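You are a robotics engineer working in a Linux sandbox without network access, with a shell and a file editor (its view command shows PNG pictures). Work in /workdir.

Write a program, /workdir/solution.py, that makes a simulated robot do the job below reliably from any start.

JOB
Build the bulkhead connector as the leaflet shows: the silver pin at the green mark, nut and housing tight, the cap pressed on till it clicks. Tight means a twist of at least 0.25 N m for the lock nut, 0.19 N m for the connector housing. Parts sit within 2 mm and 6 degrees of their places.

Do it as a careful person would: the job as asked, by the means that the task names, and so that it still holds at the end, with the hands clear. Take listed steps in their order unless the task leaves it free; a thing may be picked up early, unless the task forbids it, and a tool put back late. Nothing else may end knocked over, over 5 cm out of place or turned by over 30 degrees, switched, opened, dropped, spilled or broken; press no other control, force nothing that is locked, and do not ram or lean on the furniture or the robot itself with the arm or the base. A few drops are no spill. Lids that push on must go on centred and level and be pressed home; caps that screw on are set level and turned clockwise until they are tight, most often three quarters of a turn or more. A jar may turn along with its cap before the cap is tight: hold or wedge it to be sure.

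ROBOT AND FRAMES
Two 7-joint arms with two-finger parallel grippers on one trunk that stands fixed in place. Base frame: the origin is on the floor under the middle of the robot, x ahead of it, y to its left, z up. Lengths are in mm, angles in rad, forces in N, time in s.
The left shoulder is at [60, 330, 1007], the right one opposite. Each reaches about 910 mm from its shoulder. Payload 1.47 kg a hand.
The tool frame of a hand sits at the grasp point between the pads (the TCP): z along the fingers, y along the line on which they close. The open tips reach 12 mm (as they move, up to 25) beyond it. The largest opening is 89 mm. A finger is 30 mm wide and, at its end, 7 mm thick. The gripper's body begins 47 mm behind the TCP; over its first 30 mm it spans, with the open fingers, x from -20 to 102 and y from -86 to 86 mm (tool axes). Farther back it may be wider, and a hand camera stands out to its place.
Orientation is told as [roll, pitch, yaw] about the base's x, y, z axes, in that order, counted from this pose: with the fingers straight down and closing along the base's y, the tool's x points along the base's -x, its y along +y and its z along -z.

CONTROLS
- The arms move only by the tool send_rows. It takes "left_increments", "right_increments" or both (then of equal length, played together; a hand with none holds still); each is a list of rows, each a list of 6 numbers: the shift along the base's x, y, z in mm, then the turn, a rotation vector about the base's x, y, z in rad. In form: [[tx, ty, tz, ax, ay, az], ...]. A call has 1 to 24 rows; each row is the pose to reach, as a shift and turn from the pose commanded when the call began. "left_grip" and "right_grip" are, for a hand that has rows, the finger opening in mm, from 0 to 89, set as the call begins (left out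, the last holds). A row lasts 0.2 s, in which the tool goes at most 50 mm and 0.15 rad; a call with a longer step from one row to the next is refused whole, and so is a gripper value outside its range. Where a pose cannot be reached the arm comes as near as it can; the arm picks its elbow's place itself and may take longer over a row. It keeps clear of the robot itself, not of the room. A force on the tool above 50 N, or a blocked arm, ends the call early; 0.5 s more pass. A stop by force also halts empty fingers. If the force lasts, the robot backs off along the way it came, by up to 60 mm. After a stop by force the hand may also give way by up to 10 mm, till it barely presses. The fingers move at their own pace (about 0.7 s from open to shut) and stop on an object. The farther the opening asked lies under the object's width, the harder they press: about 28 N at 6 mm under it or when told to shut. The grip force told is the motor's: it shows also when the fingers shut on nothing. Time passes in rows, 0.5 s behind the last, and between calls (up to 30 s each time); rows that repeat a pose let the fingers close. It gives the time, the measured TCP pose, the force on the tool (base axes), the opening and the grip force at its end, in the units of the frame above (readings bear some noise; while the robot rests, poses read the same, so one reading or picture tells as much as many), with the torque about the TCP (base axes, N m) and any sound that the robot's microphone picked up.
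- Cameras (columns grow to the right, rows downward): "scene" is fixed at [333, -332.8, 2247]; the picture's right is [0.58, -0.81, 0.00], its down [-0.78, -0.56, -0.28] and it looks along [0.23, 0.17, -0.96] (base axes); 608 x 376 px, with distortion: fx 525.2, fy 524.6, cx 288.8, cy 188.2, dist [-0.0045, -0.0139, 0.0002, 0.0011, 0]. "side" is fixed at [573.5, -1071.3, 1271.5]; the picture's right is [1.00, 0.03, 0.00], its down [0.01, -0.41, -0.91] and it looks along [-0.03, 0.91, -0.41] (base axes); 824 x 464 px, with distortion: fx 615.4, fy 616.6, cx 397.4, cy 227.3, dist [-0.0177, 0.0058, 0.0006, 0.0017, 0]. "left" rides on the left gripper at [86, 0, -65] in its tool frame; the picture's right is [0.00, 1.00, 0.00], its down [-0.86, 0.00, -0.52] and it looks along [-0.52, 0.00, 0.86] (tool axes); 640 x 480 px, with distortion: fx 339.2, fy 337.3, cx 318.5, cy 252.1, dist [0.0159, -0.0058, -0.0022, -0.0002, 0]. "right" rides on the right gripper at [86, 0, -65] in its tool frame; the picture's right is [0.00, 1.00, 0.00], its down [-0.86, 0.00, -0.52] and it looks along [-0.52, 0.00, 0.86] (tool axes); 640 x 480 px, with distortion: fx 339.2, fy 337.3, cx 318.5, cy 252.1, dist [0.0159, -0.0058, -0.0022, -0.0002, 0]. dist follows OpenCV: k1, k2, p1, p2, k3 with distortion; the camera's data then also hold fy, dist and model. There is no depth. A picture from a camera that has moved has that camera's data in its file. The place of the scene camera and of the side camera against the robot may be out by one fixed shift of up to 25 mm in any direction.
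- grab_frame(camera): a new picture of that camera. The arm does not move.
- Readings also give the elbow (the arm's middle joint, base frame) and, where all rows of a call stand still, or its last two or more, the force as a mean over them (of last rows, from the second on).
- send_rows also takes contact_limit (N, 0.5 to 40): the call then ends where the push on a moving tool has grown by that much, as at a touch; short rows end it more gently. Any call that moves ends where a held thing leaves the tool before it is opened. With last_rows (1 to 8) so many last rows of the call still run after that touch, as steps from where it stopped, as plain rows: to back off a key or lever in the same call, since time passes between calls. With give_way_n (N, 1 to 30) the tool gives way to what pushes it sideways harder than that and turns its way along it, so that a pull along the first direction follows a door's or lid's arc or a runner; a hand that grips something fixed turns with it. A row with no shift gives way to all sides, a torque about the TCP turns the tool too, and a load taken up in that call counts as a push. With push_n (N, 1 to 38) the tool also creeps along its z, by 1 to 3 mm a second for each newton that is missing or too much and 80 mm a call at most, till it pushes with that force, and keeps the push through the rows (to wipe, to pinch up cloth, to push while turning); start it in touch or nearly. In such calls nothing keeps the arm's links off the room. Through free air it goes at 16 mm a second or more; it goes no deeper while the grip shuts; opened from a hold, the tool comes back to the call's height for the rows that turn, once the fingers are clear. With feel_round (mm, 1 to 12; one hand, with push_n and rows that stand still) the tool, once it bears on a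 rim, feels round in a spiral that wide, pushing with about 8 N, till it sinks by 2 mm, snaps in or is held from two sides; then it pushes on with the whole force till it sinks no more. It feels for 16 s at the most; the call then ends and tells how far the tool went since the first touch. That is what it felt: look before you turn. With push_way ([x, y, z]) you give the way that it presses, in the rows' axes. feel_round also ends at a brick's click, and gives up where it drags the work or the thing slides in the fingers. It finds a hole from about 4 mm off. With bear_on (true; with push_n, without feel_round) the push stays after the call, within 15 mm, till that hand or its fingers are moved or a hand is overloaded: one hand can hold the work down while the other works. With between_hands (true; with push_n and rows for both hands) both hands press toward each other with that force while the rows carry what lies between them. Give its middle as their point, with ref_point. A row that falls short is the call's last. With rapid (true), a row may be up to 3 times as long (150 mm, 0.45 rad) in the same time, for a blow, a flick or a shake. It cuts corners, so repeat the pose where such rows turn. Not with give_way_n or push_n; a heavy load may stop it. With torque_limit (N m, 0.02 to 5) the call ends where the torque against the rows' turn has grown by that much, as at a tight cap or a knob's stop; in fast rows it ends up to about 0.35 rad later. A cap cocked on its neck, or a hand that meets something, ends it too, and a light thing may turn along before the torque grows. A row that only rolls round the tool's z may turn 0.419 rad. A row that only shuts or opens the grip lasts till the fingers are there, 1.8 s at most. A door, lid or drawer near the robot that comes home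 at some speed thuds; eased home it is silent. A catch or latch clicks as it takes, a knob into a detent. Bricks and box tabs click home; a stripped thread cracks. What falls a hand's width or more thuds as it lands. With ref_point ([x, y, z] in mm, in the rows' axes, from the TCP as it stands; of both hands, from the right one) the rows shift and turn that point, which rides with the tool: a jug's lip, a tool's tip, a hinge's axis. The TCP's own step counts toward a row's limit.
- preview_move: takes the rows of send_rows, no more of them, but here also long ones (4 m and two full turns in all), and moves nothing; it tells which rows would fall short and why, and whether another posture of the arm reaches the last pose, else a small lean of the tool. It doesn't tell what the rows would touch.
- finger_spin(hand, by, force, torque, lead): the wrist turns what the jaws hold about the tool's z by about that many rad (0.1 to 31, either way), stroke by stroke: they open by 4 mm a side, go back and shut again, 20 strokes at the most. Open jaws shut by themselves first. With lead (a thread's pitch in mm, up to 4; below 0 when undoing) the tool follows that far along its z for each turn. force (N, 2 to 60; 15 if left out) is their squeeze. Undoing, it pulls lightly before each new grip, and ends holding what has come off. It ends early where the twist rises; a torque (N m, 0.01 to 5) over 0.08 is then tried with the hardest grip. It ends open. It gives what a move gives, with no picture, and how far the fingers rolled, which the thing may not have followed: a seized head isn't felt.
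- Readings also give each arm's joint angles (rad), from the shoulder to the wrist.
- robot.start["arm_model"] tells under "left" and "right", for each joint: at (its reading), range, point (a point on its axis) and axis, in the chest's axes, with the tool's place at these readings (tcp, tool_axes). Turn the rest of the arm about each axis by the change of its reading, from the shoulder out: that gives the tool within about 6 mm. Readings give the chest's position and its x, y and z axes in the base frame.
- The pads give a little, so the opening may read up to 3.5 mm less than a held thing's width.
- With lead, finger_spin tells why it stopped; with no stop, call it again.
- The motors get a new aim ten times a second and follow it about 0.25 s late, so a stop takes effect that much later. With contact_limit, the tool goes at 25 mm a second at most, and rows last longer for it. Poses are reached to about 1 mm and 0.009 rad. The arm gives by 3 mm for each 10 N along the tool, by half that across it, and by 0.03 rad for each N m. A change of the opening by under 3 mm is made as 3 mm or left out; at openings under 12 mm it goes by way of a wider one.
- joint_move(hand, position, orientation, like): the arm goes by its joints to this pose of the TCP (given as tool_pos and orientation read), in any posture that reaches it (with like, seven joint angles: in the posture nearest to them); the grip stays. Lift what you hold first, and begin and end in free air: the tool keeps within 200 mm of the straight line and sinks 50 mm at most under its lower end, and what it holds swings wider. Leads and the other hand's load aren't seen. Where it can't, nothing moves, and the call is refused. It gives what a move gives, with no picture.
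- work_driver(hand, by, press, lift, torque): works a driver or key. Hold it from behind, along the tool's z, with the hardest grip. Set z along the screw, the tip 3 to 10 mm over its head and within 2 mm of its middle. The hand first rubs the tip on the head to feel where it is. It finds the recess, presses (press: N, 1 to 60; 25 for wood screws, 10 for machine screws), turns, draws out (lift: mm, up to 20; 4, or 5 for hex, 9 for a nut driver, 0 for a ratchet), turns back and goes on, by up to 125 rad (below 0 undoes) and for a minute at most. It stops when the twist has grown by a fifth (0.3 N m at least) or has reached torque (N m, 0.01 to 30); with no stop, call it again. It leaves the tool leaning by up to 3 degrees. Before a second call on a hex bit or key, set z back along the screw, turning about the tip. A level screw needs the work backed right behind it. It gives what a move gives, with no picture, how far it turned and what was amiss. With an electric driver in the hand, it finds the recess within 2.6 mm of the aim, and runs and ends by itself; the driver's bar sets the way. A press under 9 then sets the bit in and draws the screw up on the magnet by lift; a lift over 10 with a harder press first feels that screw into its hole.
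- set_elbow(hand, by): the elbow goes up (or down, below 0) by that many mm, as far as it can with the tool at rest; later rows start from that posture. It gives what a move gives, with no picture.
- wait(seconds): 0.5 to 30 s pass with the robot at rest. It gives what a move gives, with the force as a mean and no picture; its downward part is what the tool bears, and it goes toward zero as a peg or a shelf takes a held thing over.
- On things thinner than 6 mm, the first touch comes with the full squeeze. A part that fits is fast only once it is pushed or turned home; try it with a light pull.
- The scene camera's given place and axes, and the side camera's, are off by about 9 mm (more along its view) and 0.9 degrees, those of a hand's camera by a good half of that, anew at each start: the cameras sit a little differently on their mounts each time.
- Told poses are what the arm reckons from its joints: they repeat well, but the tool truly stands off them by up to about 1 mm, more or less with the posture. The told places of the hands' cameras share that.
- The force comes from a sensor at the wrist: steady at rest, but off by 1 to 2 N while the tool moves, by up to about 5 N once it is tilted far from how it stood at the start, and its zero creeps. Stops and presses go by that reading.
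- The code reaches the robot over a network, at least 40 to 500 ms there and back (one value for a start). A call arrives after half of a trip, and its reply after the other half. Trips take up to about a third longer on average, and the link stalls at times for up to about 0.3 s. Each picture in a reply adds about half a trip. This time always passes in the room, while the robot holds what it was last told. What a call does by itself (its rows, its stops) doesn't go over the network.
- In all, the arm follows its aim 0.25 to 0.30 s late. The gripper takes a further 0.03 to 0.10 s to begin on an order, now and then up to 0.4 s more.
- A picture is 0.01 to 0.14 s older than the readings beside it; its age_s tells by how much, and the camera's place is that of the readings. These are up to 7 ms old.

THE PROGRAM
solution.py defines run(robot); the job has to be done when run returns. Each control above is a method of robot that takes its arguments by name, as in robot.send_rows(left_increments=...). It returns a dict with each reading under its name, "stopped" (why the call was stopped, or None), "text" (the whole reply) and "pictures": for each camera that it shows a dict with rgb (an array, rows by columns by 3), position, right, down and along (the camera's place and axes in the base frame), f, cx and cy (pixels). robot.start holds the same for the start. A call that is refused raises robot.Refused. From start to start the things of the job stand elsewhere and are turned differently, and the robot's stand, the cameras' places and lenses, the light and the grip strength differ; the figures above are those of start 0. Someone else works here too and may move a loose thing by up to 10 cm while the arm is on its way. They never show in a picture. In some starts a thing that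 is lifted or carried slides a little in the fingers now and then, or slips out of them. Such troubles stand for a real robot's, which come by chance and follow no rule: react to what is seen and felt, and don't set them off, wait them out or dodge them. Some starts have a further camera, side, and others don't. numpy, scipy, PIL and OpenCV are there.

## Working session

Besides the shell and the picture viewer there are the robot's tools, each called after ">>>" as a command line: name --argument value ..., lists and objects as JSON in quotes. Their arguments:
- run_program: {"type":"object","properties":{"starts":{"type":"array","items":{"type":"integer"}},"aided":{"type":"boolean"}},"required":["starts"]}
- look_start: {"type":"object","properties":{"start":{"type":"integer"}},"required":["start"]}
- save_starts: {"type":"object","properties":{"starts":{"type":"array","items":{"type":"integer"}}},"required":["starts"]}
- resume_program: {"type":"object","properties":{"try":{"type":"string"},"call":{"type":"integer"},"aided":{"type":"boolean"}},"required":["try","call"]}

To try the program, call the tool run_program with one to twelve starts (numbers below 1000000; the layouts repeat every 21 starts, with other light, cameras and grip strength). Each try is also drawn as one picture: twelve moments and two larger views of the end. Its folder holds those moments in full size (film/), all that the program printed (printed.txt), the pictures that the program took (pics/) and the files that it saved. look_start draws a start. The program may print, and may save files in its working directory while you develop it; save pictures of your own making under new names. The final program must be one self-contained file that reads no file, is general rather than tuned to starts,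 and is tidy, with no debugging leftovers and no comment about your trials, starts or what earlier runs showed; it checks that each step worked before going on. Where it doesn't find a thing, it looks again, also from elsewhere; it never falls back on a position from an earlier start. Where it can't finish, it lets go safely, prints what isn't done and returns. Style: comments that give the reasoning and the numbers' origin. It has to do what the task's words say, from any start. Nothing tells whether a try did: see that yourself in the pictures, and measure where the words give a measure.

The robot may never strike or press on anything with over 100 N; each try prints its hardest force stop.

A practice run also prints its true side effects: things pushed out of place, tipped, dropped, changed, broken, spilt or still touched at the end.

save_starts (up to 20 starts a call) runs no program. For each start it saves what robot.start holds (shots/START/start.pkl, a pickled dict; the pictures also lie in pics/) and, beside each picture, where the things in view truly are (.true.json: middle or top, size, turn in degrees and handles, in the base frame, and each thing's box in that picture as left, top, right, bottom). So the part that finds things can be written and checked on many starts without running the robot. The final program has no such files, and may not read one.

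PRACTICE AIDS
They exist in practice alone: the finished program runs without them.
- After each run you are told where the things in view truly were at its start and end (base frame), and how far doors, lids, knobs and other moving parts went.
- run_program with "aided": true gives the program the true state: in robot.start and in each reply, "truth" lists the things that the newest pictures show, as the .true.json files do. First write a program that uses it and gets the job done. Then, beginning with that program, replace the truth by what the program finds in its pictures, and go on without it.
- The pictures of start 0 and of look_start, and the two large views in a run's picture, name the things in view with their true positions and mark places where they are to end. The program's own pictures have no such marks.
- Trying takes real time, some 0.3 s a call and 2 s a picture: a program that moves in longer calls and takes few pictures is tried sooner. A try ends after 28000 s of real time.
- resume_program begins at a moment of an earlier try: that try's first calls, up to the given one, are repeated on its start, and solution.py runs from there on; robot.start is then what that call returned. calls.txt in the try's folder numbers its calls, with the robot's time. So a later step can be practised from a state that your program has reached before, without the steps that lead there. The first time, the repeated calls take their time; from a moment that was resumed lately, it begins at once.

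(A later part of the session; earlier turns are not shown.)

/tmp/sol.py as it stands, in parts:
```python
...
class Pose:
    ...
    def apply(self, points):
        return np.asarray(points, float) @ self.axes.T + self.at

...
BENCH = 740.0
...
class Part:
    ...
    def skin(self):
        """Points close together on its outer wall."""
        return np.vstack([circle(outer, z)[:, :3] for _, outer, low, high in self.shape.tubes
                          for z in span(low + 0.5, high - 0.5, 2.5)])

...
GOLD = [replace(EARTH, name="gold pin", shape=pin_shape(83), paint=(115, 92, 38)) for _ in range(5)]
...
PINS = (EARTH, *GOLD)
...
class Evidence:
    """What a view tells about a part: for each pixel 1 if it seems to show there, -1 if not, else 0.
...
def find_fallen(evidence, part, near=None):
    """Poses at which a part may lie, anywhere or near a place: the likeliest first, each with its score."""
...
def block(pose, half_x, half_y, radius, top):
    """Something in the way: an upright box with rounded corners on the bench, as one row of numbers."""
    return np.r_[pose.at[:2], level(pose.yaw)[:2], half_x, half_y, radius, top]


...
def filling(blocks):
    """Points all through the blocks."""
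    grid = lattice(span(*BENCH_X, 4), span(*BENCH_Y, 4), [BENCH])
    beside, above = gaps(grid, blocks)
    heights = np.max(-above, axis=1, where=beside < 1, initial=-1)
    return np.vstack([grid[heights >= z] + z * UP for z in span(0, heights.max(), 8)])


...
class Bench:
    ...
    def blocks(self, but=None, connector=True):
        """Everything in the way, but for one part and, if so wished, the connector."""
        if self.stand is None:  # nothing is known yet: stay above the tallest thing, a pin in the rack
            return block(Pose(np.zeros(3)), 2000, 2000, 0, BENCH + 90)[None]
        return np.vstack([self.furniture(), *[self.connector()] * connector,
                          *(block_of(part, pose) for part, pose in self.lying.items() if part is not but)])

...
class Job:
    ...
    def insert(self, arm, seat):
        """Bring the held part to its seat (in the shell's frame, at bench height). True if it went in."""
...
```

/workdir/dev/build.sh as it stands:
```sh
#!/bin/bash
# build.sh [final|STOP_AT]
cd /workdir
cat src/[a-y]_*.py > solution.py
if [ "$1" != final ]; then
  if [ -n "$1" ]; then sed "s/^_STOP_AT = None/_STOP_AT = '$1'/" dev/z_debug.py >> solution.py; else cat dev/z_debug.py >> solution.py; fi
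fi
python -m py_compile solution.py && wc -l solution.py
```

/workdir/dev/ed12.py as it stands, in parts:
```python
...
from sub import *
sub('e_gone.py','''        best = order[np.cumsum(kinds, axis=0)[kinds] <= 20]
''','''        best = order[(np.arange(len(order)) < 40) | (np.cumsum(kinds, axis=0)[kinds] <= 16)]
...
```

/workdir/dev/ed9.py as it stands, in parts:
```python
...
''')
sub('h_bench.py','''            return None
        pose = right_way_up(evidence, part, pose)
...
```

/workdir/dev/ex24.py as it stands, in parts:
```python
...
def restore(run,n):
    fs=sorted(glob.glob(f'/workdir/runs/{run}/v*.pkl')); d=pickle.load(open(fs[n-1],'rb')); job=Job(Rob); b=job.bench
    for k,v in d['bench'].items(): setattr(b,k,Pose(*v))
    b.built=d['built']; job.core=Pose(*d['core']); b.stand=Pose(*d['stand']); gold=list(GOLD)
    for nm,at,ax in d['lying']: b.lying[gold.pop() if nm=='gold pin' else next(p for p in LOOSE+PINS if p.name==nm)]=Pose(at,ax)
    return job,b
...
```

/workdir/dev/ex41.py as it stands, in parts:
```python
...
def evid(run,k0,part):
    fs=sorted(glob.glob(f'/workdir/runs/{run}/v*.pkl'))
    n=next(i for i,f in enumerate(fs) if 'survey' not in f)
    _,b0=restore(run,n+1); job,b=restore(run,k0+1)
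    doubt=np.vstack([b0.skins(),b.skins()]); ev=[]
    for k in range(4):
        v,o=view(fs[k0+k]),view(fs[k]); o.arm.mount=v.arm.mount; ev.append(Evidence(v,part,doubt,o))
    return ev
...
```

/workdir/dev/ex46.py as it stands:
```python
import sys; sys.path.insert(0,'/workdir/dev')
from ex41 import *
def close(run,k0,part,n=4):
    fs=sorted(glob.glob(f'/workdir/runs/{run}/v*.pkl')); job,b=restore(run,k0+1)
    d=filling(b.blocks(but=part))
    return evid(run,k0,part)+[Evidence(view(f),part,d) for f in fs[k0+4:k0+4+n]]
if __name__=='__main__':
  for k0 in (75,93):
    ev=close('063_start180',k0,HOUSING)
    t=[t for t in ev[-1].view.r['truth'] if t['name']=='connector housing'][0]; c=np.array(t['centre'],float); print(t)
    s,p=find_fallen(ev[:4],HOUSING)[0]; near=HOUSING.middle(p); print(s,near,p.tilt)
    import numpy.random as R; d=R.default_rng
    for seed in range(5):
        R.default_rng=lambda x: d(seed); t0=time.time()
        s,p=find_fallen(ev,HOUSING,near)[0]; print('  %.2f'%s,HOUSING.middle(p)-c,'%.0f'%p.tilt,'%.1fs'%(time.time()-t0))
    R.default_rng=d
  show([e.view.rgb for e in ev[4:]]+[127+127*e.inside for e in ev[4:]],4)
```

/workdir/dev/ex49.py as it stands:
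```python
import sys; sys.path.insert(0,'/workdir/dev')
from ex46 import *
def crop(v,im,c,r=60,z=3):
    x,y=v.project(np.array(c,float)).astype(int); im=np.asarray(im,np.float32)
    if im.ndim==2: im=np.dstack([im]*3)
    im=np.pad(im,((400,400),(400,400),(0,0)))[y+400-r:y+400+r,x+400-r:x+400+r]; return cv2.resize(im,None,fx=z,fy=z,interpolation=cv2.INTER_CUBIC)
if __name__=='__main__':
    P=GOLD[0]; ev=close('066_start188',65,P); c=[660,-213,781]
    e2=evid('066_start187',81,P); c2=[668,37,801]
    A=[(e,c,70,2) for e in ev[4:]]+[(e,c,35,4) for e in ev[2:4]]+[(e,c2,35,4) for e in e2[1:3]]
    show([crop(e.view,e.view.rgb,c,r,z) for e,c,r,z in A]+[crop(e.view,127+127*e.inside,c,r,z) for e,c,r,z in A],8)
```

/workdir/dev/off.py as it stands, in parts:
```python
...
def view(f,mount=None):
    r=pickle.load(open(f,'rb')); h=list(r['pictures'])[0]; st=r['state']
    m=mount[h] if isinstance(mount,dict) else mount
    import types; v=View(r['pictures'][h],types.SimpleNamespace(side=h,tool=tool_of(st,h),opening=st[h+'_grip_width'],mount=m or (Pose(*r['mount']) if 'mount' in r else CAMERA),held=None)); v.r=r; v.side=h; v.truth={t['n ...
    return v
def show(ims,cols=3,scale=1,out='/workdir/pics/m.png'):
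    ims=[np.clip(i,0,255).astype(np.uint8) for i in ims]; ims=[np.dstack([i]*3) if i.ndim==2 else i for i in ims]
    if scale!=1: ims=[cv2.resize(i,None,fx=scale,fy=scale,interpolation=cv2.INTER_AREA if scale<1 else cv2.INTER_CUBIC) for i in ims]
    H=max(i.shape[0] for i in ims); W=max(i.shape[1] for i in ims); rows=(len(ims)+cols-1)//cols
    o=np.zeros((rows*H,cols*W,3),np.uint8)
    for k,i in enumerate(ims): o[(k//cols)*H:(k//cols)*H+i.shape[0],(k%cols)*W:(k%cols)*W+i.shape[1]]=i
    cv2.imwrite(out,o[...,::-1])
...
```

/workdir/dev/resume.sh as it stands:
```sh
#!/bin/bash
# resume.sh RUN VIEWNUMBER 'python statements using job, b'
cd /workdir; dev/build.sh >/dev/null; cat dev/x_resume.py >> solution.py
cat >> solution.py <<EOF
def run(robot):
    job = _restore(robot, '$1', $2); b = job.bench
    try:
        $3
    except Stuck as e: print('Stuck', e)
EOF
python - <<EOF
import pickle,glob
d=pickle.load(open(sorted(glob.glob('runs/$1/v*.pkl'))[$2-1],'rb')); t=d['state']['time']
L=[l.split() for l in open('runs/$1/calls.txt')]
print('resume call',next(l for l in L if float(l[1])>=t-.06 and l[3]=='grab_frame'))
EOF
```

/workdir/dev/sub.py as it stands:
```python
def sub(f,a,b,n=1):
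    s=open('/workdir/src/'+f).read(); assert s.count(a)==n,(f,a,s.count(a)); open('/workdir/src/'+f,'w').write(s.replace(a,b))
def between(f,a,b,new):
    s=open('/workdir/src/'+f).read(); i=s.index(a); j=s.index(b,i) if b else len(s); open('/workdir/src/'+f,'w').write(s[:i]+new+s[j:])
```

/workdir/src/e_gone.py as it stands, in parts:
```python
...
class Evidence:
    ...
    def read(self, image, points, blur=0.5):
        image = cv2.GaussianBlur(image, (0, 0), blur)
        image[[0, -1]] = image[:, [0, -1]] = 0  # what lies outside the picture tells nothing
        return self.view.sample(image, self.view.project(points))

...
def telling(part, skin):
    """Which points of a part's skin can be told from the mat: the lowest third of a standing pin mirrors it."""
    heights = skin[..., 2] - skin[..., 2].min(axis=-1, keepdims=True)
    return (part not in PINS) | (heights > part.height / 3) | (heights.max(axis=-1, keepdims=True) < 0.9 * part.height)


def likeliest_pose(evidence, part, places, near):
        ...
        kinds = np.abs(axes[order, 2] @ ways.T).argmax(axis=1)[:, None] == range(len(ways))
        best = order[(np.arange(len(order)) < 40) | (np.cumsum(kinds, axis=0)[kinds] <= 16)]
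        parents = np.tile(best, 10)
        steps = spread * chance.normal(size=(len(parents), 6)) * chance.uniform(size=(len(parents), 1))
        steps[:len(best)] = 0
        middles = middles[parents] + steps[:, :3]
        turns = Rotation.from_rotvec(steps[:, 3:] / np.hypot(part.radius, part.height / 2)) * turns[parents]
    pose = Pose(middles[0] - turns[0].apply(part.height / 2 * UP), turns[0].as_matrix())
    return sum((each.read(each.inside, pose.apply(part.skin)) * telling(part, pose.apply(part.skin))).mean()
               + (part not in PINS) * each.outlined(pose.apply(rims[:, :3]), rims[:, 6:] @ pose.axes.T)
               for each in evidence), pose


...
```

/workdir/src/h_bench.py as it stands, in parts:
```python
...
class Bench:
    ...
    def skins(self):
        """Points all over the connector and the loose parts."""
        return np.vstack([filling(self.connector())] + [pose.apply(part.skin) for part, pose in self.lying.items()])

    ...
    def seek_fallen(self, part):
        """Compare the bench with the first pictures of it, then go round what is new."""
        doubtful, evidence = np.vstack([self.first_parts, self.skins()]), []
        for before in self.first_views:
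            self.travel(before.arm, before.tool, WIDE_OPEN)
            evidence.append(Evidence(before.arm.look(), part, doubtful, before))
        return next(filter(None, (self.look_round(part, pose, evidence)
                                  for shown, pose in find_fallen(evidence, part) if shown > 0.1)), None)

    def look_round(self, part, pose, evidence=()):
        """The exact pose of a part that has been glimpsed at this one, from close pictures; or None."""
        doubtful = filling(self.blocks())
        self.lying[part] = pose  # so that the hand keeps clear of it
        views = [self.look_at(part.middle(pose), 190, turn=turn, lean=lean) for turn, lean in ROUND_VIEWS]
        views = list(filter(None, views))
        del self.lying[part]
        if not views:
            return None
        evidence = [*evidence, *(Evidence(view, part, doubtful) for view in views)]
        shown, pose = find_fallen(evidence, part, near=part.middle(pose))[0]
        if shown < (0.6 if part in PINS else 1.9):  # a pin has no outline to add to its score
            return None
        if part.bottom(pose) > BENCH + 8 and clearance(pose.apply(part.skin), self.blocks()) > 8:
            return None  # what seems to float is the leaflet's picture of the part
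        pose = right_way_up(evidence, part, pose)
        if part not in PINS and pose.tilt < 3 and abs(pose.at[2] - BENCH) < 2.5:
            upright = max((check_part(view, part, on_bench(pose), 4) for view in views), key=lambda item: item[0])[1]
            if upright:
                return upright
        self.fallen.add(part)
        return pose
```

```bash
cd /workdir && python - <<'EOF'
import sys; sys.path.insert(0,'dev')
from sub import *
sub('e_gone.py','''    return sum((each.read(each.inside, pose.apply(part.skin)) * telling(part, pose.apply(part.skin))).mean()
''','''    skin = pose.apply(part.skin)
    return sum(each.read(each.inside, skin[telling(part, skin)]).mean()
''')
EOF
cat dev/x_resume.py; grep -n "look v0\(80\|81\|82\|83\)" runs/066_start187/log.txt; grep -n "look v0\(64\|65\|66\|67\)" runs/066_start188/log.txt; sed -n 238,246p runs/066_start187/log.txt
dev/resume.sh 066_start187 81 'b.lying={p:q for p,q in b.lying.items()}; pin=next(p for p in GOLD if p not in b.lying); print([(p.name,q.at) for p,q in b.lying.items()]); print(b.seek(pin, b.shell.at)); job.read_holes(job.mount(pin, job.hole(4)), 3)'
```

```text
import glob as _glob, types as _types
def _restore(robot, rundir, number):
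    fs = sorted(_glob.glob(f'/workdir/runs/{rundir}/v*.pkl')); ds = [_pk.load(open(f, 'rb')) for f in fs[:number]]; d = ds[-1]
    job = Job(robot); b = job.bench; arms = {a.side: a for a in b.arms}
    for x in ds: arms[list(x['pictures'])[0]].mount = Pose(*x['mount'])
    for k, v in d['bench'].items(): setattr(b, k, Pose(*v))
    b.built = d['built']; job.core = Pose(*d['core'])
    def lying(x):
        if 'lying' not in x:
            out = {}
            for t in [t for y in ds[:4] for t in y['truth']]:
                for p in LOOSE + PINS:
                    c = np.array(t.get('centre', [0, 0, 0]))
                    if _NAMES[p] == t['name'] and p not in out and all(np.hypot(*(q.at - c)[:2]) > 5 for q in out.values()): out[p] = Pose(c - p.height / 2 * UP, spin(t['yaw'] if p.period else 0))
            return out
        out = {}; gold = GOLD[5 - sum(n == 'gold pin' for n, *_ in x['lying']):]
        for n, at, ax in x['lying']: out[gold.pop(0) if n == 'gold pin' else next(p for p in LOOSE + PINS if p.name == n)] = Pose(at, ax)
        return out
    first = next(x for f, x in zip(fs, ds) if 'survey' not in f)
    b.lying = lying(first); b.stand = Pose(b.lying[GASKET].at, b.fixture.axes); built, b.built = b.built, 45; b.first_parts = b.skins(); b.built = built; b.lying = lying(d)
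    for x in ds[:4]:
        h = list(x['pictures'])[0]; st = x['state']; a = arms[h]; keep = a.tool, a.opening
        a.tool = Pose(np.array(st[h + '_tool_pos']), Rotation.from_euler('xyz', st[h + '_orientation']).as_matrix() @ READ_AXES); a.opening = st[h + '_grip_width']
        b.first_views.append(View(x['pictures'][h], a)); a.tool, a.opening = keep
    return job
235:  look v080_pins_take call 376
242:  look v081_pins_look_at call 386
243:  look v082_pins_seek_fallen call 389
244:  look v083_pins_seek_fallen call 391
238:  look v064_pins_take call 358
245:  look v065_pins_look_at call 367
246:  look v066_pins_seek_fallen call 370
247:  look v067_pins_seek_fallen call 372
    l grip t968 n1 [678.9 -44.7 829.7] e [0.1 0.  1.3] h-35 F [-0.6  0.   1.3] Mz 0.02 w 5.9 27.7 
    l _ t972 n5 [660.9  41.1 950.3] e [-0.6 -0.   0.5] h-33 F [-0.9 -0.2 -0.3] Mz 0.03 w 5.9 26.9 
    l _ t973 n4 [651.2  92.8 950.1] e [0.3 0.2 0. ] h-31 F [-0.6  0.   0.4] Mz 0.02 w 17.9 0.1 ['heard: thud']
PRINT FORCED gold pin 0.7; looking again
  look v081_pins_look_at call 386
  look v082_pins_seek_fallen call 389
  look v083_pins_seek_fallen call 391
  look v084_pins_seek_fallen call 394
  look v085_pins_seek_fallen call 396
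resume call ['384', '983.0', 's', 'grab_frame']
```

>>> resume_program --try "066_start187" --call 384 --aided true

```text
start 187: the program crashed; ended at 1044 s after 27 calls; force stops 0; side effects: none; picture: runs/067_start187/film.png
truly, at the start (base frame, mm): flange gasket middle [665.0, 270.0, 756.0], turned -90.0 degrees; lower insert middle [802.0, 274.0, 755.0], turned -130.0 degrees; earth pin middle [685.0, -85.0, 787.0], turned -90.0 degrees; contact pin middle [685.0, -121.0, 785.0], turned -90.0 degrees; contact pin middle [645.0, -49.0, 785.0], turned -90.0 degrees; contact pin middle [645.0, -85.0, 785.0], turned -90.0 degrees; contact pin middle [645.0, -121.0, 785.0], turned -90.0 degrees; contact pin middle [685.0, -49.0, 785.0], turned -90.0 degrees; seal disc middle [723.0, 396.0, 744.0], turned 143.0 degrees; upper insert middle [566.0, 265.0, 747.0], turned -149.0 degrees; coding ring middle [577.0, 36.0, 745.0], turned -8.0 degrees; lock nut middle [611.0, 399.0, 745.0], turned 77.0 degrees; connector housing middle [804.0, 20.0, 770.0], turned -73.0 degrees; dust cap middle [830.0, -136.0, 747.0], turned 7.0 degrees; connector shell middle [665.0, 100.0, 763.0], turned -90.0 degrees
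truly, at the end (base frame, mm): flange gasket middle [665.0, 100.0, 766.0], turned 162.0 degrees; lower insert middle [666.0, 101.0, 779.0], turned -92.0 degrees; earth pin middle [664.0, 88.0, 790.0], turned -91.0 degrees; contact pin middle [685.0, -121.0, 785.0], turned -90.0 degrees; contact pin middle [654.0, 95.0, 788.0], turned -59.0 degrees; contact pin middle [645.0, -85.0, 785.0], turned -90.0 degrees; contact pin middle [645.0, -121.0, 785.0], turned -90.0 degrees; contact pin middle [668.0, 37.0, 801.0], turned -94.0 degrees; seal disc middle [723.0, 396.0, 744.0], turned 143.0 degrees; upper insert middle [566.0, 265.0, 747.0], turned -149.0 degrees; coding ring middle [577.0, 36.0, 745.0], turned -8.0 degrees; lock nut middle [665.0, 101.0, 772.0], turned 4.0 degrees; connector housing middle [804.0, 20.0, 770.0], turned -73.0 degrees; dust cap middle [830.0, -136.0, 747.0], turned 7.0 degrees; connector shell middle [665.0, 101.0, 763.0], turned -90.0 degrees; connector leaflet middle [1019.0, 72.0, 873.0], turned -83.0 degrees
[('seal disc', array([723.1, 396.3, 740. ])), ('upper insert', array([567. , 265.9, 740. ])), ('housing', array([805.,  20., 740.])), ('coding ring', array([577.7,  36.7, 740. ])), ('cap', array([ 830.3, -136. ,  740. ])), ('gold pin', array([645.3, -85.1, 745. ])), ('gold pin', array([ 645.3, -121.1,  745. ])), ('gold pin', array([ 685.3, -121. ,  745. ]))]
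False
Traceback (most recent call last):
  File "solution.py", line 2010, in run
    b.lying={p:q for p,q in b.lying.items()}; pin=next(p for p in GOLD if p not in b.lying); print([(p.name,q.at) for p,q in b.lying.items()]); print(b.seek(pin, b.shell.at)); job.read_holes(job.mount(pin, job.hole(4)), 3)
                                                                                                                                                                                               ~~~~~~~~~^^^^^^^^^^^^^^^^^^
  File "solution.py", line 1637, in mount
    grasp, home = self.plan(part, seat, failed)
                  ~~~~~~~~~^^^^^^^^^^^^^^^^^^^^
  File "solution.py", line 1621, in plan
    bench, source, blocks = self.bench, self.bench.lying[part], self.bench.blocks(but=part)
                                        ~~~~~~~~~~~~~~~~^^^^^^
KeyError: Part(name='gold pin', shape=Shape(shade=(0.5, 0.5, 0), contrast=90, marks=[array([[ 1.7,  0. , 83. ,  1. ,  0. ,  0. ,  0. ,  1. ,  0. ],
       [ 1.5,  0.8, 83. ,  0.9,  0.5,  0. , -0.5,  0.9,  0. ],
       [ 0.9,  1.5, 83. ,  0.5,  0.9,  0. , -0.9,  0.5,  0. ],
       [ 0. ,  1.7, 83. ,  0. ,  1. ,  0. , -1. ,  0. ,  0. ],
       [-0.8,  1.5, 83. , -0.5,  0.9,  0. , -0.9, -0.5,  0. ],
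       [-1.5,  0.8, 83. , -0.9,  0.5,  0. , -0.5, -0.9,  0. ],
       [-1.7,  0. , 83. , -1. ,  0. ,  0. , -0. , -1. ,  0. ],
       [-1.5, -0.9, 83. , -0.9, -0.5,  0. ,  0.5, -0.9,  0. ],
       [-0.9, -1.5, 83. , -0.5, -0.9,  0. ,  0.9, -0.5,  0. ],
       [-0. , -1.7, 83. , -0. , -1. ,  0. ,  1. , -0. ,  0. ],
       [ 0.9, -1.5, 83. ,  0.5, -0.9,  0. ,  0.9,  0.5, -0. ],
       [ 1.5, -0.9, 83. ,  0.9, -0.5,  0. ,  0.5,  0.9, -0. ]])], tubes=[(0, 2.75, 0, 47), (0, 4.3, 47, 49), (0, 2.75, 49, 82)], flat=inf), paint=(115, 92, 38), face=0, bite=55, mouth=55, rest=7, start=0.0, period=0.0, floor=95, spread=0.0, pinch=5.5, squeeze=7.0, slide=22, relief=())
```

```bash
cd /workdir && grep -E "look|find_fallen|SEEK" runs/067_start187/log.txt; cat > dev/ex52.py <<'EOF'
import sys; sys.path.insert(0,'/workdir/dev')
from ex49 import *
P=GOLD[0]; c=np.array([668,37,801.])
e2=evid('066_start187',81,P); job,b=restore('066_start187',82); d=filling(b.blocks(but=P))
fs=sorted(glob.glob('/workdir/runs/067_start187/v*.pkl'))
ev=[Evidence(view(f),P,d) for f in fs[5:9]]
A=[(e,c,70,2) for e in ev]
show([crop(e.view,e.view.rgb,c,r,z) for e,c,r,z in A]+[crop(e.view,127+127*e.inside,c,r,z) for e,c,r,z in A],4)
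EOF
python dev/ex52.py
```

```text
  look v001__look_at call 2
  look v002__seek_fallen call 5
  look v003__seek_fallen call 7
  look v004__seek_fallen call 10
  look v005__seek_fallen call 12
  find_fallen 0.24 4 [669.1  37.6 800.2] tilt 2
  find_fallen 0.00 4 [984.9 -15.1 751.8] tilt 94
  find_fallen 0.00 4 [ 463.6 -624.7  785.3] tilt 78
  look v006__look_at call 15
  look v007__look_at call 18
  look v008__look_at call 21
  look v009__look_at call 24
  find_fallen 0.08 8 [668.7  37.8 802.8] tilt 3
  look v010__look_at call 27
  SEEK gold pin trust True False fallen False None   cpu 7
```

View /workdir/pics/m.png

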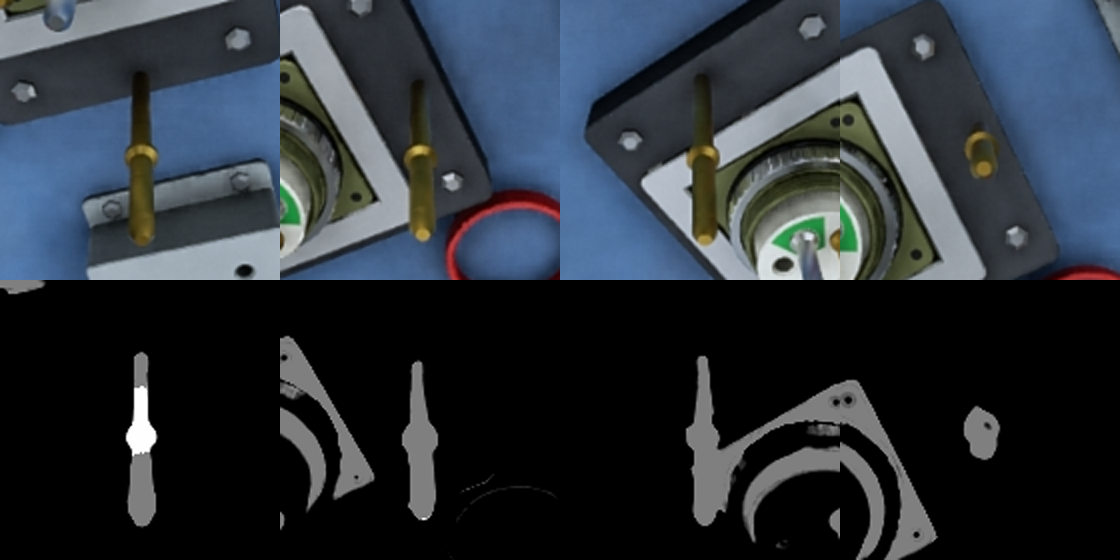

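```bash
cd /workdir && python - <<'EOF'
import sys; sys.path.insert(0,'dev')
from sub import *
sub('h_bench.py','''        doubtful = filling(self.blocks())
''','''        if part in GOLD:  # the furniture is grey; only the shell's olive flange comes near their hue
            doubtful = np.vstack([self.skins(), filling(block(self.shell, 32, 32, 0, BENCH + 24)[None])])
        else:
            doubtful = filling(self.blocks())
''')
EOF
dev/resume.sh 066_start187 81 'pin=next(p for p in GOLD if p not in b.lying); print(b.seek(pin, b.shell.at) and job.read_holes(job.mount(pin, job.hole(4)), 3))'
```

```text
resume call ['384', '983.0', 's', 'grab_frame']
```

>>> resume_program --try "066_start187" --call 384 --aided true

```text
start 187: the program ran to its end; ended at 1011 s after 14 calls; force stops 0; side effects: none; picture: runs/068_start187/film.png
truly, at the start (base frame, mm): flange gasket middle [665.0, 270.0, 756.0], turned -90.0 degrees; lower insert middle [802.0, 274.0, 755.0], turned -130.0 degrees; earth pin middle [685.0, -85.0, 787.0], turned -90.0 degrees; contact pin middle [685.0, -121.0, 785.0], turned -90.0 degrees; contact pin middle [645.0, -49.0, 785.0], turned -90.0 degrees; contact pin middle [645.0, -85.0, 785.0], turned -90.0 degrees; contact pin middle [645.0, -121.0, 785.0], turned -90.0 degrees; contact pin middle [685.0, -49.0, 785.0], turned -90.0 degrees; seal disc middle [723.0, 396.0, 744.0], turned 143.0 degrees; upper insert middle [566.0, 265.0, 747.0], turned -149.0 degrees; coding ring middle [577.0, 36.0, 745.0], turned -8.0 degrees; lock nut middle [611.0, 399.0, 745.0], turned 77.0 degrees; connector housing middle [804.0, 20.0, 770.0], turned -73.0 degrees; dust cap middle [830.0, -136.0, 747.0], turned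 7.0 degrees; connector shell middle [665.0, 100.0, 763.0], turned -90.0 degrees
truly, at the end (base frame, mm): flange gasket middle [665.0, 100.0, 766.0], turned 162.0 degrees; lower insert middle [666.0, 101.0, 779.0], turned -92.0 degrees; earth pin middle [664.0, 88.0, 790.0], turned -91.0 degrees; contact pin middle [685.0, -121.0, 785.0], turned -90.0 degrees; contact pin middle [654.0, 95.0, 788.0], turned -59.0 degrees; contact pin middle [645.0, -85.0, 785.0], turned -90.0 degrees; contact pin middle [645.0, -121.0, 785.0], turned -90.0 degrees; contact pin middle [668.0, 37.0, 801.0], turned -94.0 degrees; seal disc middle [723.0, 396.0, 744.0], turned 143.0 degrees; upper insert middle [566.0, 265.0, 747.0], turned -149.0 degrees; coding ring middle [577.0, 36.0, 745.0], turned -8.0 degrees; lock nut middle [665.0, 101.0, 772.0], turned 4.0 degrees; connector housing middle [804.0, 20.0, 770.0], turned -73.0 degrees; dust cap middle [830.0, -136.0, 747.0], turned 7.0 degrees; connector shell middle [665.0, 101.0, 763.0], turned -90.0 degrees; connector leaflet middle [1019.0, 72.0, 873.0], turned -83.0 degrees
False
```

```bash
cd /workdir && grep -E "look|find_fallen|SEEK" runs/068_start187/log.txt; cat > dev/ex52.py <<'EOF'
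import sys; sys.path.insert(0,'/workdir/dev')
from ex49 import *
P=GOLD[0]; c=np.array([668,37,801.])
ev=evid('066_start187',81,P)
A=[(e,c,50,3) for e in ev[:3]]
show([crop(e.view,e.view.rgb,c,r,z) for e,c,r,z in A]+[crop(e.view,127+127*e.inside,c,r,z) for e,c,r,z in A],3)
EOF
python dev/ex52.py
```

```text
  look v001__look_at call 2
  look v002__seek_fallen call 5
  look v003__seek_fallen call 7
  look v004__seek_fallen call 10
  look v005__seek_fallen call 12
  find_fallen 0.00 4 [975.5 -71.3 775.9] tilt 116
  find_fallen -0.01 4 [981.9  -6.6 790. ] tilt 81
  find_fallen -0.26 4 [666.8  40.1 783.6] tilt 174
  look v006__look_at call 14
  SEEK gold pin trust True False fallen False None   cpu 4
```

View /workdir/pics/m.png

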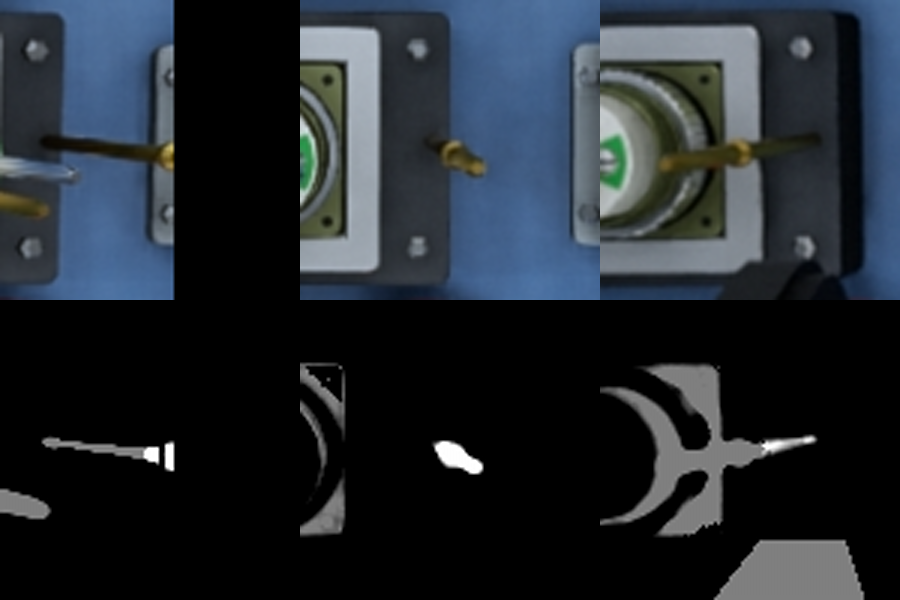

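```bash
cd /workdir && python - <<'EOF'
import sys; sys.path.insert(0,'dev')
from sub import *
sub('h_bench.py','''        return next(filter(None, (self.look_round(part, pose, evidence)
                                  for shown, pose in find_fallen(evidence, part) if shown > 0.1)), None)
''','''        # A pin that stands is a mere speck from up here, so its score says little.
        glimpses = [pose for shown, pose in find_fallen(evidence, part)
                    if shown > 0.1 or part in PINS and abs(pose.axes[2, 2]) > 0.9]
        return next(filter(None, (self.look_round(part, pose, evidence) for pose in glimpses)), None)
''')
EOF
dev/resume.sh 066_start187 81 'pin=next(p for p in GOLD if p not in b.lying); print(b.seek(pin, b.shell.at) and job.read_holes(job.mount(pin, job.hole(4)), 3))'
```

```text
resume call ['384', '983.0', 's', 'grab_frame']
```

>>> resume_program --try "066_start187" --call 384 --aided true

```text
start 187: the program ran to its end; ended at 1109 s after 56 calls; force stops 0; side effects: none; picture: runs/069_start187/film.png
truly, at the start (base frame, mm): flange gasket middle [665.0, 270.0, 756.0], turned -90.0 degrees; lower insert middle [802.0, 274.0, 755.0], turned -130.0 degrees; earth pin middle [685.0, -85.0, 787.0], turned -90.0 degrees; contact pin middle [685.0, -121.0, 785.0], turned -90.0 degrees; contact pin middle [645.0, -49.0, 785.0], turned -90.0 degrees; contact pin middle [645.0, -85.0, 785.0], turned -90.0 degrees; contact pin middle [645.0, -121.0, 785.0], turned -90.0 degrees; contact pin middle [685.0, -49.0, 785.0], turned -90.0 degrees; seal disc middle [723.0, 396.0, 744.0], turned 143.0 degrees; upper insert middle [566.0, 265.0, 747.0], turned -149.0 degrees; coding ring middle [577.0, 36.0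, 745.0], turned -8.0 degrees; lock nut middle [611.0, 399.0, 745.0], turned 77.0 degrees; connector housing middle [804.0, 20.0, 770.0], turned -73.0 degrees; dust cap middle [830.0, -136.0, 747.0], turned 7.0 degrees; connector shell middle [665.0, 100.0, 763.0], turned -90.0 degrees
truly, at the end (base frame, mm): flange gasket middle [665.0, 100.0, 766.0], turned 162.0 degrees; lower insert middle [666.0, 101.0, 779.0], turned -92.0 degrees; earth pin middle [665.0, 88.0, 790.0], turned -92.0 degrees; contact pin middle [685.0, -121.0, 785.0], turned -90.0 degrees; contact pin middle [654.0, 95.0, 788.0], turned -60.0 degrees; contact pin middle [645.0, -85.0, 785.0], turned -90.0 degrees; contact pin middle [645.0, -121.0, 785.0], turned -90.0 degrees; contact pin middle [654.0, 107.0, 788.0], turned -92.0 degrees; seal disc middle [723.0, 396.0, 744.0], turned 143.0 degrees; upper insert middle [566.0, 265.0, 747.0], turned -149.0 degrees; coding ring middle [577.0, 36.0, 745.0], turned -8.0 degrees; lock nut middle [665.0, 101.0, 772.0], turned 4.0 degrees; connector housing middle [804.0, 20.0, 770.0], turned -73.0 degrees; dust cap middle [830.0, -136.0, 747.0], turned 7.0 degrees; connector shell middle [665.0, 101.0, 763.0], turned -90.0 degrees; connector leaflet middle [1019.0, 72.0, 873.0], turned -83.0 degrees
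['silver pin', None, None, None, 'gold pin', 'gold pin']
```

```bash
cd /workdir && grep -E "find_fallen|SEEK|^ take|set_down|PRINT|holes" runs/069_start187/log.txt
```

```text
  find_fallen 0.10 4 [667.2  37.4 789.4] tilt 4
  find_fallen 0.00 4 [999.4 -41.  785.5] tilt 122
  find_fallen -0.00 4 [940.7 -53.1 826.5] tilt 149
  find_fallen 2.16 8 [668.4  37.8 802.1] tilt 2
  SEEK gold pin trust True True fallen True [669.9  37.6 761.2] yaw 125.6 tilt 2.1 axis h173 err [0.4 0.8 1.1] dyaw 0.0 truetilt 0 cpu 6
 take gold pin right h23 lean 21 -> h25 lean 19 gap 7 [669.9  37.6 761.2] yaw 125.6 tilt 2.1 to [685.4 -49.3 744. ] cost 0.0 spare 101 121
  set_down [685.4 -49.3 744. ] yaw 127.7 tilt 0.0
  SEEK gold pin trust True True fallen False [685.4 -49.3 744. ] yaw 0.0 tilt 0.0 axis h0 err [ 0.4 -0.3  0. ] dyaw 0.0 truetilt 0 cpu 0
 take gold pin left h-35 lean 19 -> h-31 lean 19 gap 7 [685.4 -49.3 744. ] yaw 0.0 tilt 0.0 to [653.5 106.6 780. ] cost 0.0 spare 75 168
  holes ['silver pin', None, None, None, 'gold pin', 'gold pin']
PRINT ['silver pin', None, None, None, 'gold pin', 'gold pin']
```

```bash
cd /workdir && dev/resume.sh 066_start188 65 'pin=next(p for p in GOLD if p not in b.lying); print(b.seek(pin, b.shell.at) and job.read_holes(job.mount(pin, job.hole(1)), 5))'
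```

```text
resume call ['366', '855.5', 's', 'grab_frame']
```

>>> resume_program --try "066_start188" --call 366 --aided true

```text
start 188: the program ran to its end; ended at 978 s after 57 calls; force stops 0; side effects: none; picture: runs/070_start188/film.png
truly, at the start (base frame, mm): flange gasket middle [665.0, 70.0, 756.0], turned -90.0 degrees; lower insert middle [894.0, 84.0, 755.0], turned -4.0 degrees; earth pin middle [685.0, -285.0, 787.0], turned -90.0 degrees; contact pin middle [685.0, -321.0, 785.0], turned -90.0 degrees; contact pin middle [645.0, -249.0, 785.0], turned -90.0 degrees; contact pin middle [645.0, -285.0, 785.0], turned -90.0 degrees; contact pin middle [645.0, -321.0, 785.0], turned -90.0 degrees; contact pin middle [685.0, -249.0, 785.0], turned -90.0 degrees; seal disc middle [790.0, -43.0, 744.0], turned 123.0 degrees; upper insert middle [748.0, 260.0, 747.0], turned -128.0 degrees; coding ring middle [567.0, -203.0, 745.0], turned 12.0 degrees; lock nut middle [590.0, 171.0, 745.0], turned 28.0 degrees; connector housing middle [783.0, -229.0, 770.0], turned -66.0 degrees; dust cap middle [729.0, -392.0, 747.0], turned -49.0 degrees
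truly, at the end (base frame, mm): flange gasket middle [664.0, -100.0, 766.0], turned -100.0 degrees; lower insert middle [665.0, -99.0, 779.0], turned -90.0 degrees; earth pin middle [664.0, -112.0, 790.0], turned -87.0 degrees; contact pin middle [685.0, -321.0, 785.0], turned -90.0 degrees; contact pin middle [653.0, -106.0, 788.0], turned -60.0 degrees; contact pin middle [664.0, -87.0, 788.0], turned -64.0 degrees; contact pin middle [675.0, -105.0, 788.0], turned -27.0 degrees; contact pin middle [653.0, -93.0, 788.0], turned -30.0 degrees; seal disc middle [790.0, -43.0, 744.0], turned 123.0 degrees; upper insert middle [748.0, 260.0, 747.0], turned -128.0 degrees; coding ring middle [567.0, -203.0, 745.0], turned 12.0 degrees; lock nut middle [665.0, -100.0, 772.0], turned -3.0 degrees; connector housing middle [783.0, -229.0, 770.0], turned -66.0 degrees; dust cap middle [729.0, -392.0, 747.0], turned -49.0 degrees; connector shell middle [665.0, -100.0, 763.0], turned -90.0 degrees; connector leaflet middle [966.0, -218.0, 873.0], turned -90.0 degrees
['silver pin', 'gold pin', None, 'gold pin', 'gold pin', 'gold pin']
```

```bash
cd /workdir && grep -E "find_fallen|SEEK|^ take|set_down|PRINT|holes" runs/070_start188/log.txt
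```

```text
  find_fallen 1.16 4 [ 660.6 -211.9  781.5] tilt 180
  find_fallen 0.00 4 [1031.5  480.6  784.9] tilt 87
  find_fallen -0.21 4 [ 663.3 -201.2  794.2] tilt 154
  find_fallen 2.65 8 [ 661.4 -213.1  781.7] tilt 177
  SEEK gold pin trust True True fallen True [ 663.5 -212.3  740.8] yaw -167.4 tilt 3.2 axis h-160 err [ 1.4 -0.1  0.7] dyaw 0.0 truetilt 0 cpu 7
 take gold pin right h35 lean 22 -> h8 lean 19 gap 7 [ 663.5 -212.3  740.8] yaw -167.4 tilt 3.2 to [ 685.  -248.7  744. ] cost 0.1 spare 200 177
  set_down [ 685.  -248.7  744. ] yaw 165.6 tilt 0.0
  SEEK gold pin trust True True fallen False [ 685.  -248.4  744. ] yaw 0.0 tilt 0.0 axis h0 err [0.  0.6 0. ] dyaw 0.0 truetilt 0 cpu 0
 take gold pin right h5 lean 19 -> h60 lean 19 gap 7 [ 685.  -248.4  744. ] yaw 0.0 tilt 0.0 to [ 673.9 -105.1  780. ] cost 0.3 spare 176 128
  holes ['silver pin', 'gold pin', None, 'gold pin', 'gold pin', 'gold pin']
PRINT ['silver pin', 'gold pin', None, 'gold pin', 'gold pin', 'gold pin']
```

```bash
cd /workdir && cp -r src old/src_070 && dev/build.sh seal && cat dev/x_slip.py >> solution.py && cat >> solution.py <<'EOF'
_SEED = 7
def _WHICH(rng):
    return [PINS[0], PINS[1], PINS[2 + rng.integers(2)], PINS[4 + rng.integers(2)]]
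EOF
```

```text
1985 solution.py
```

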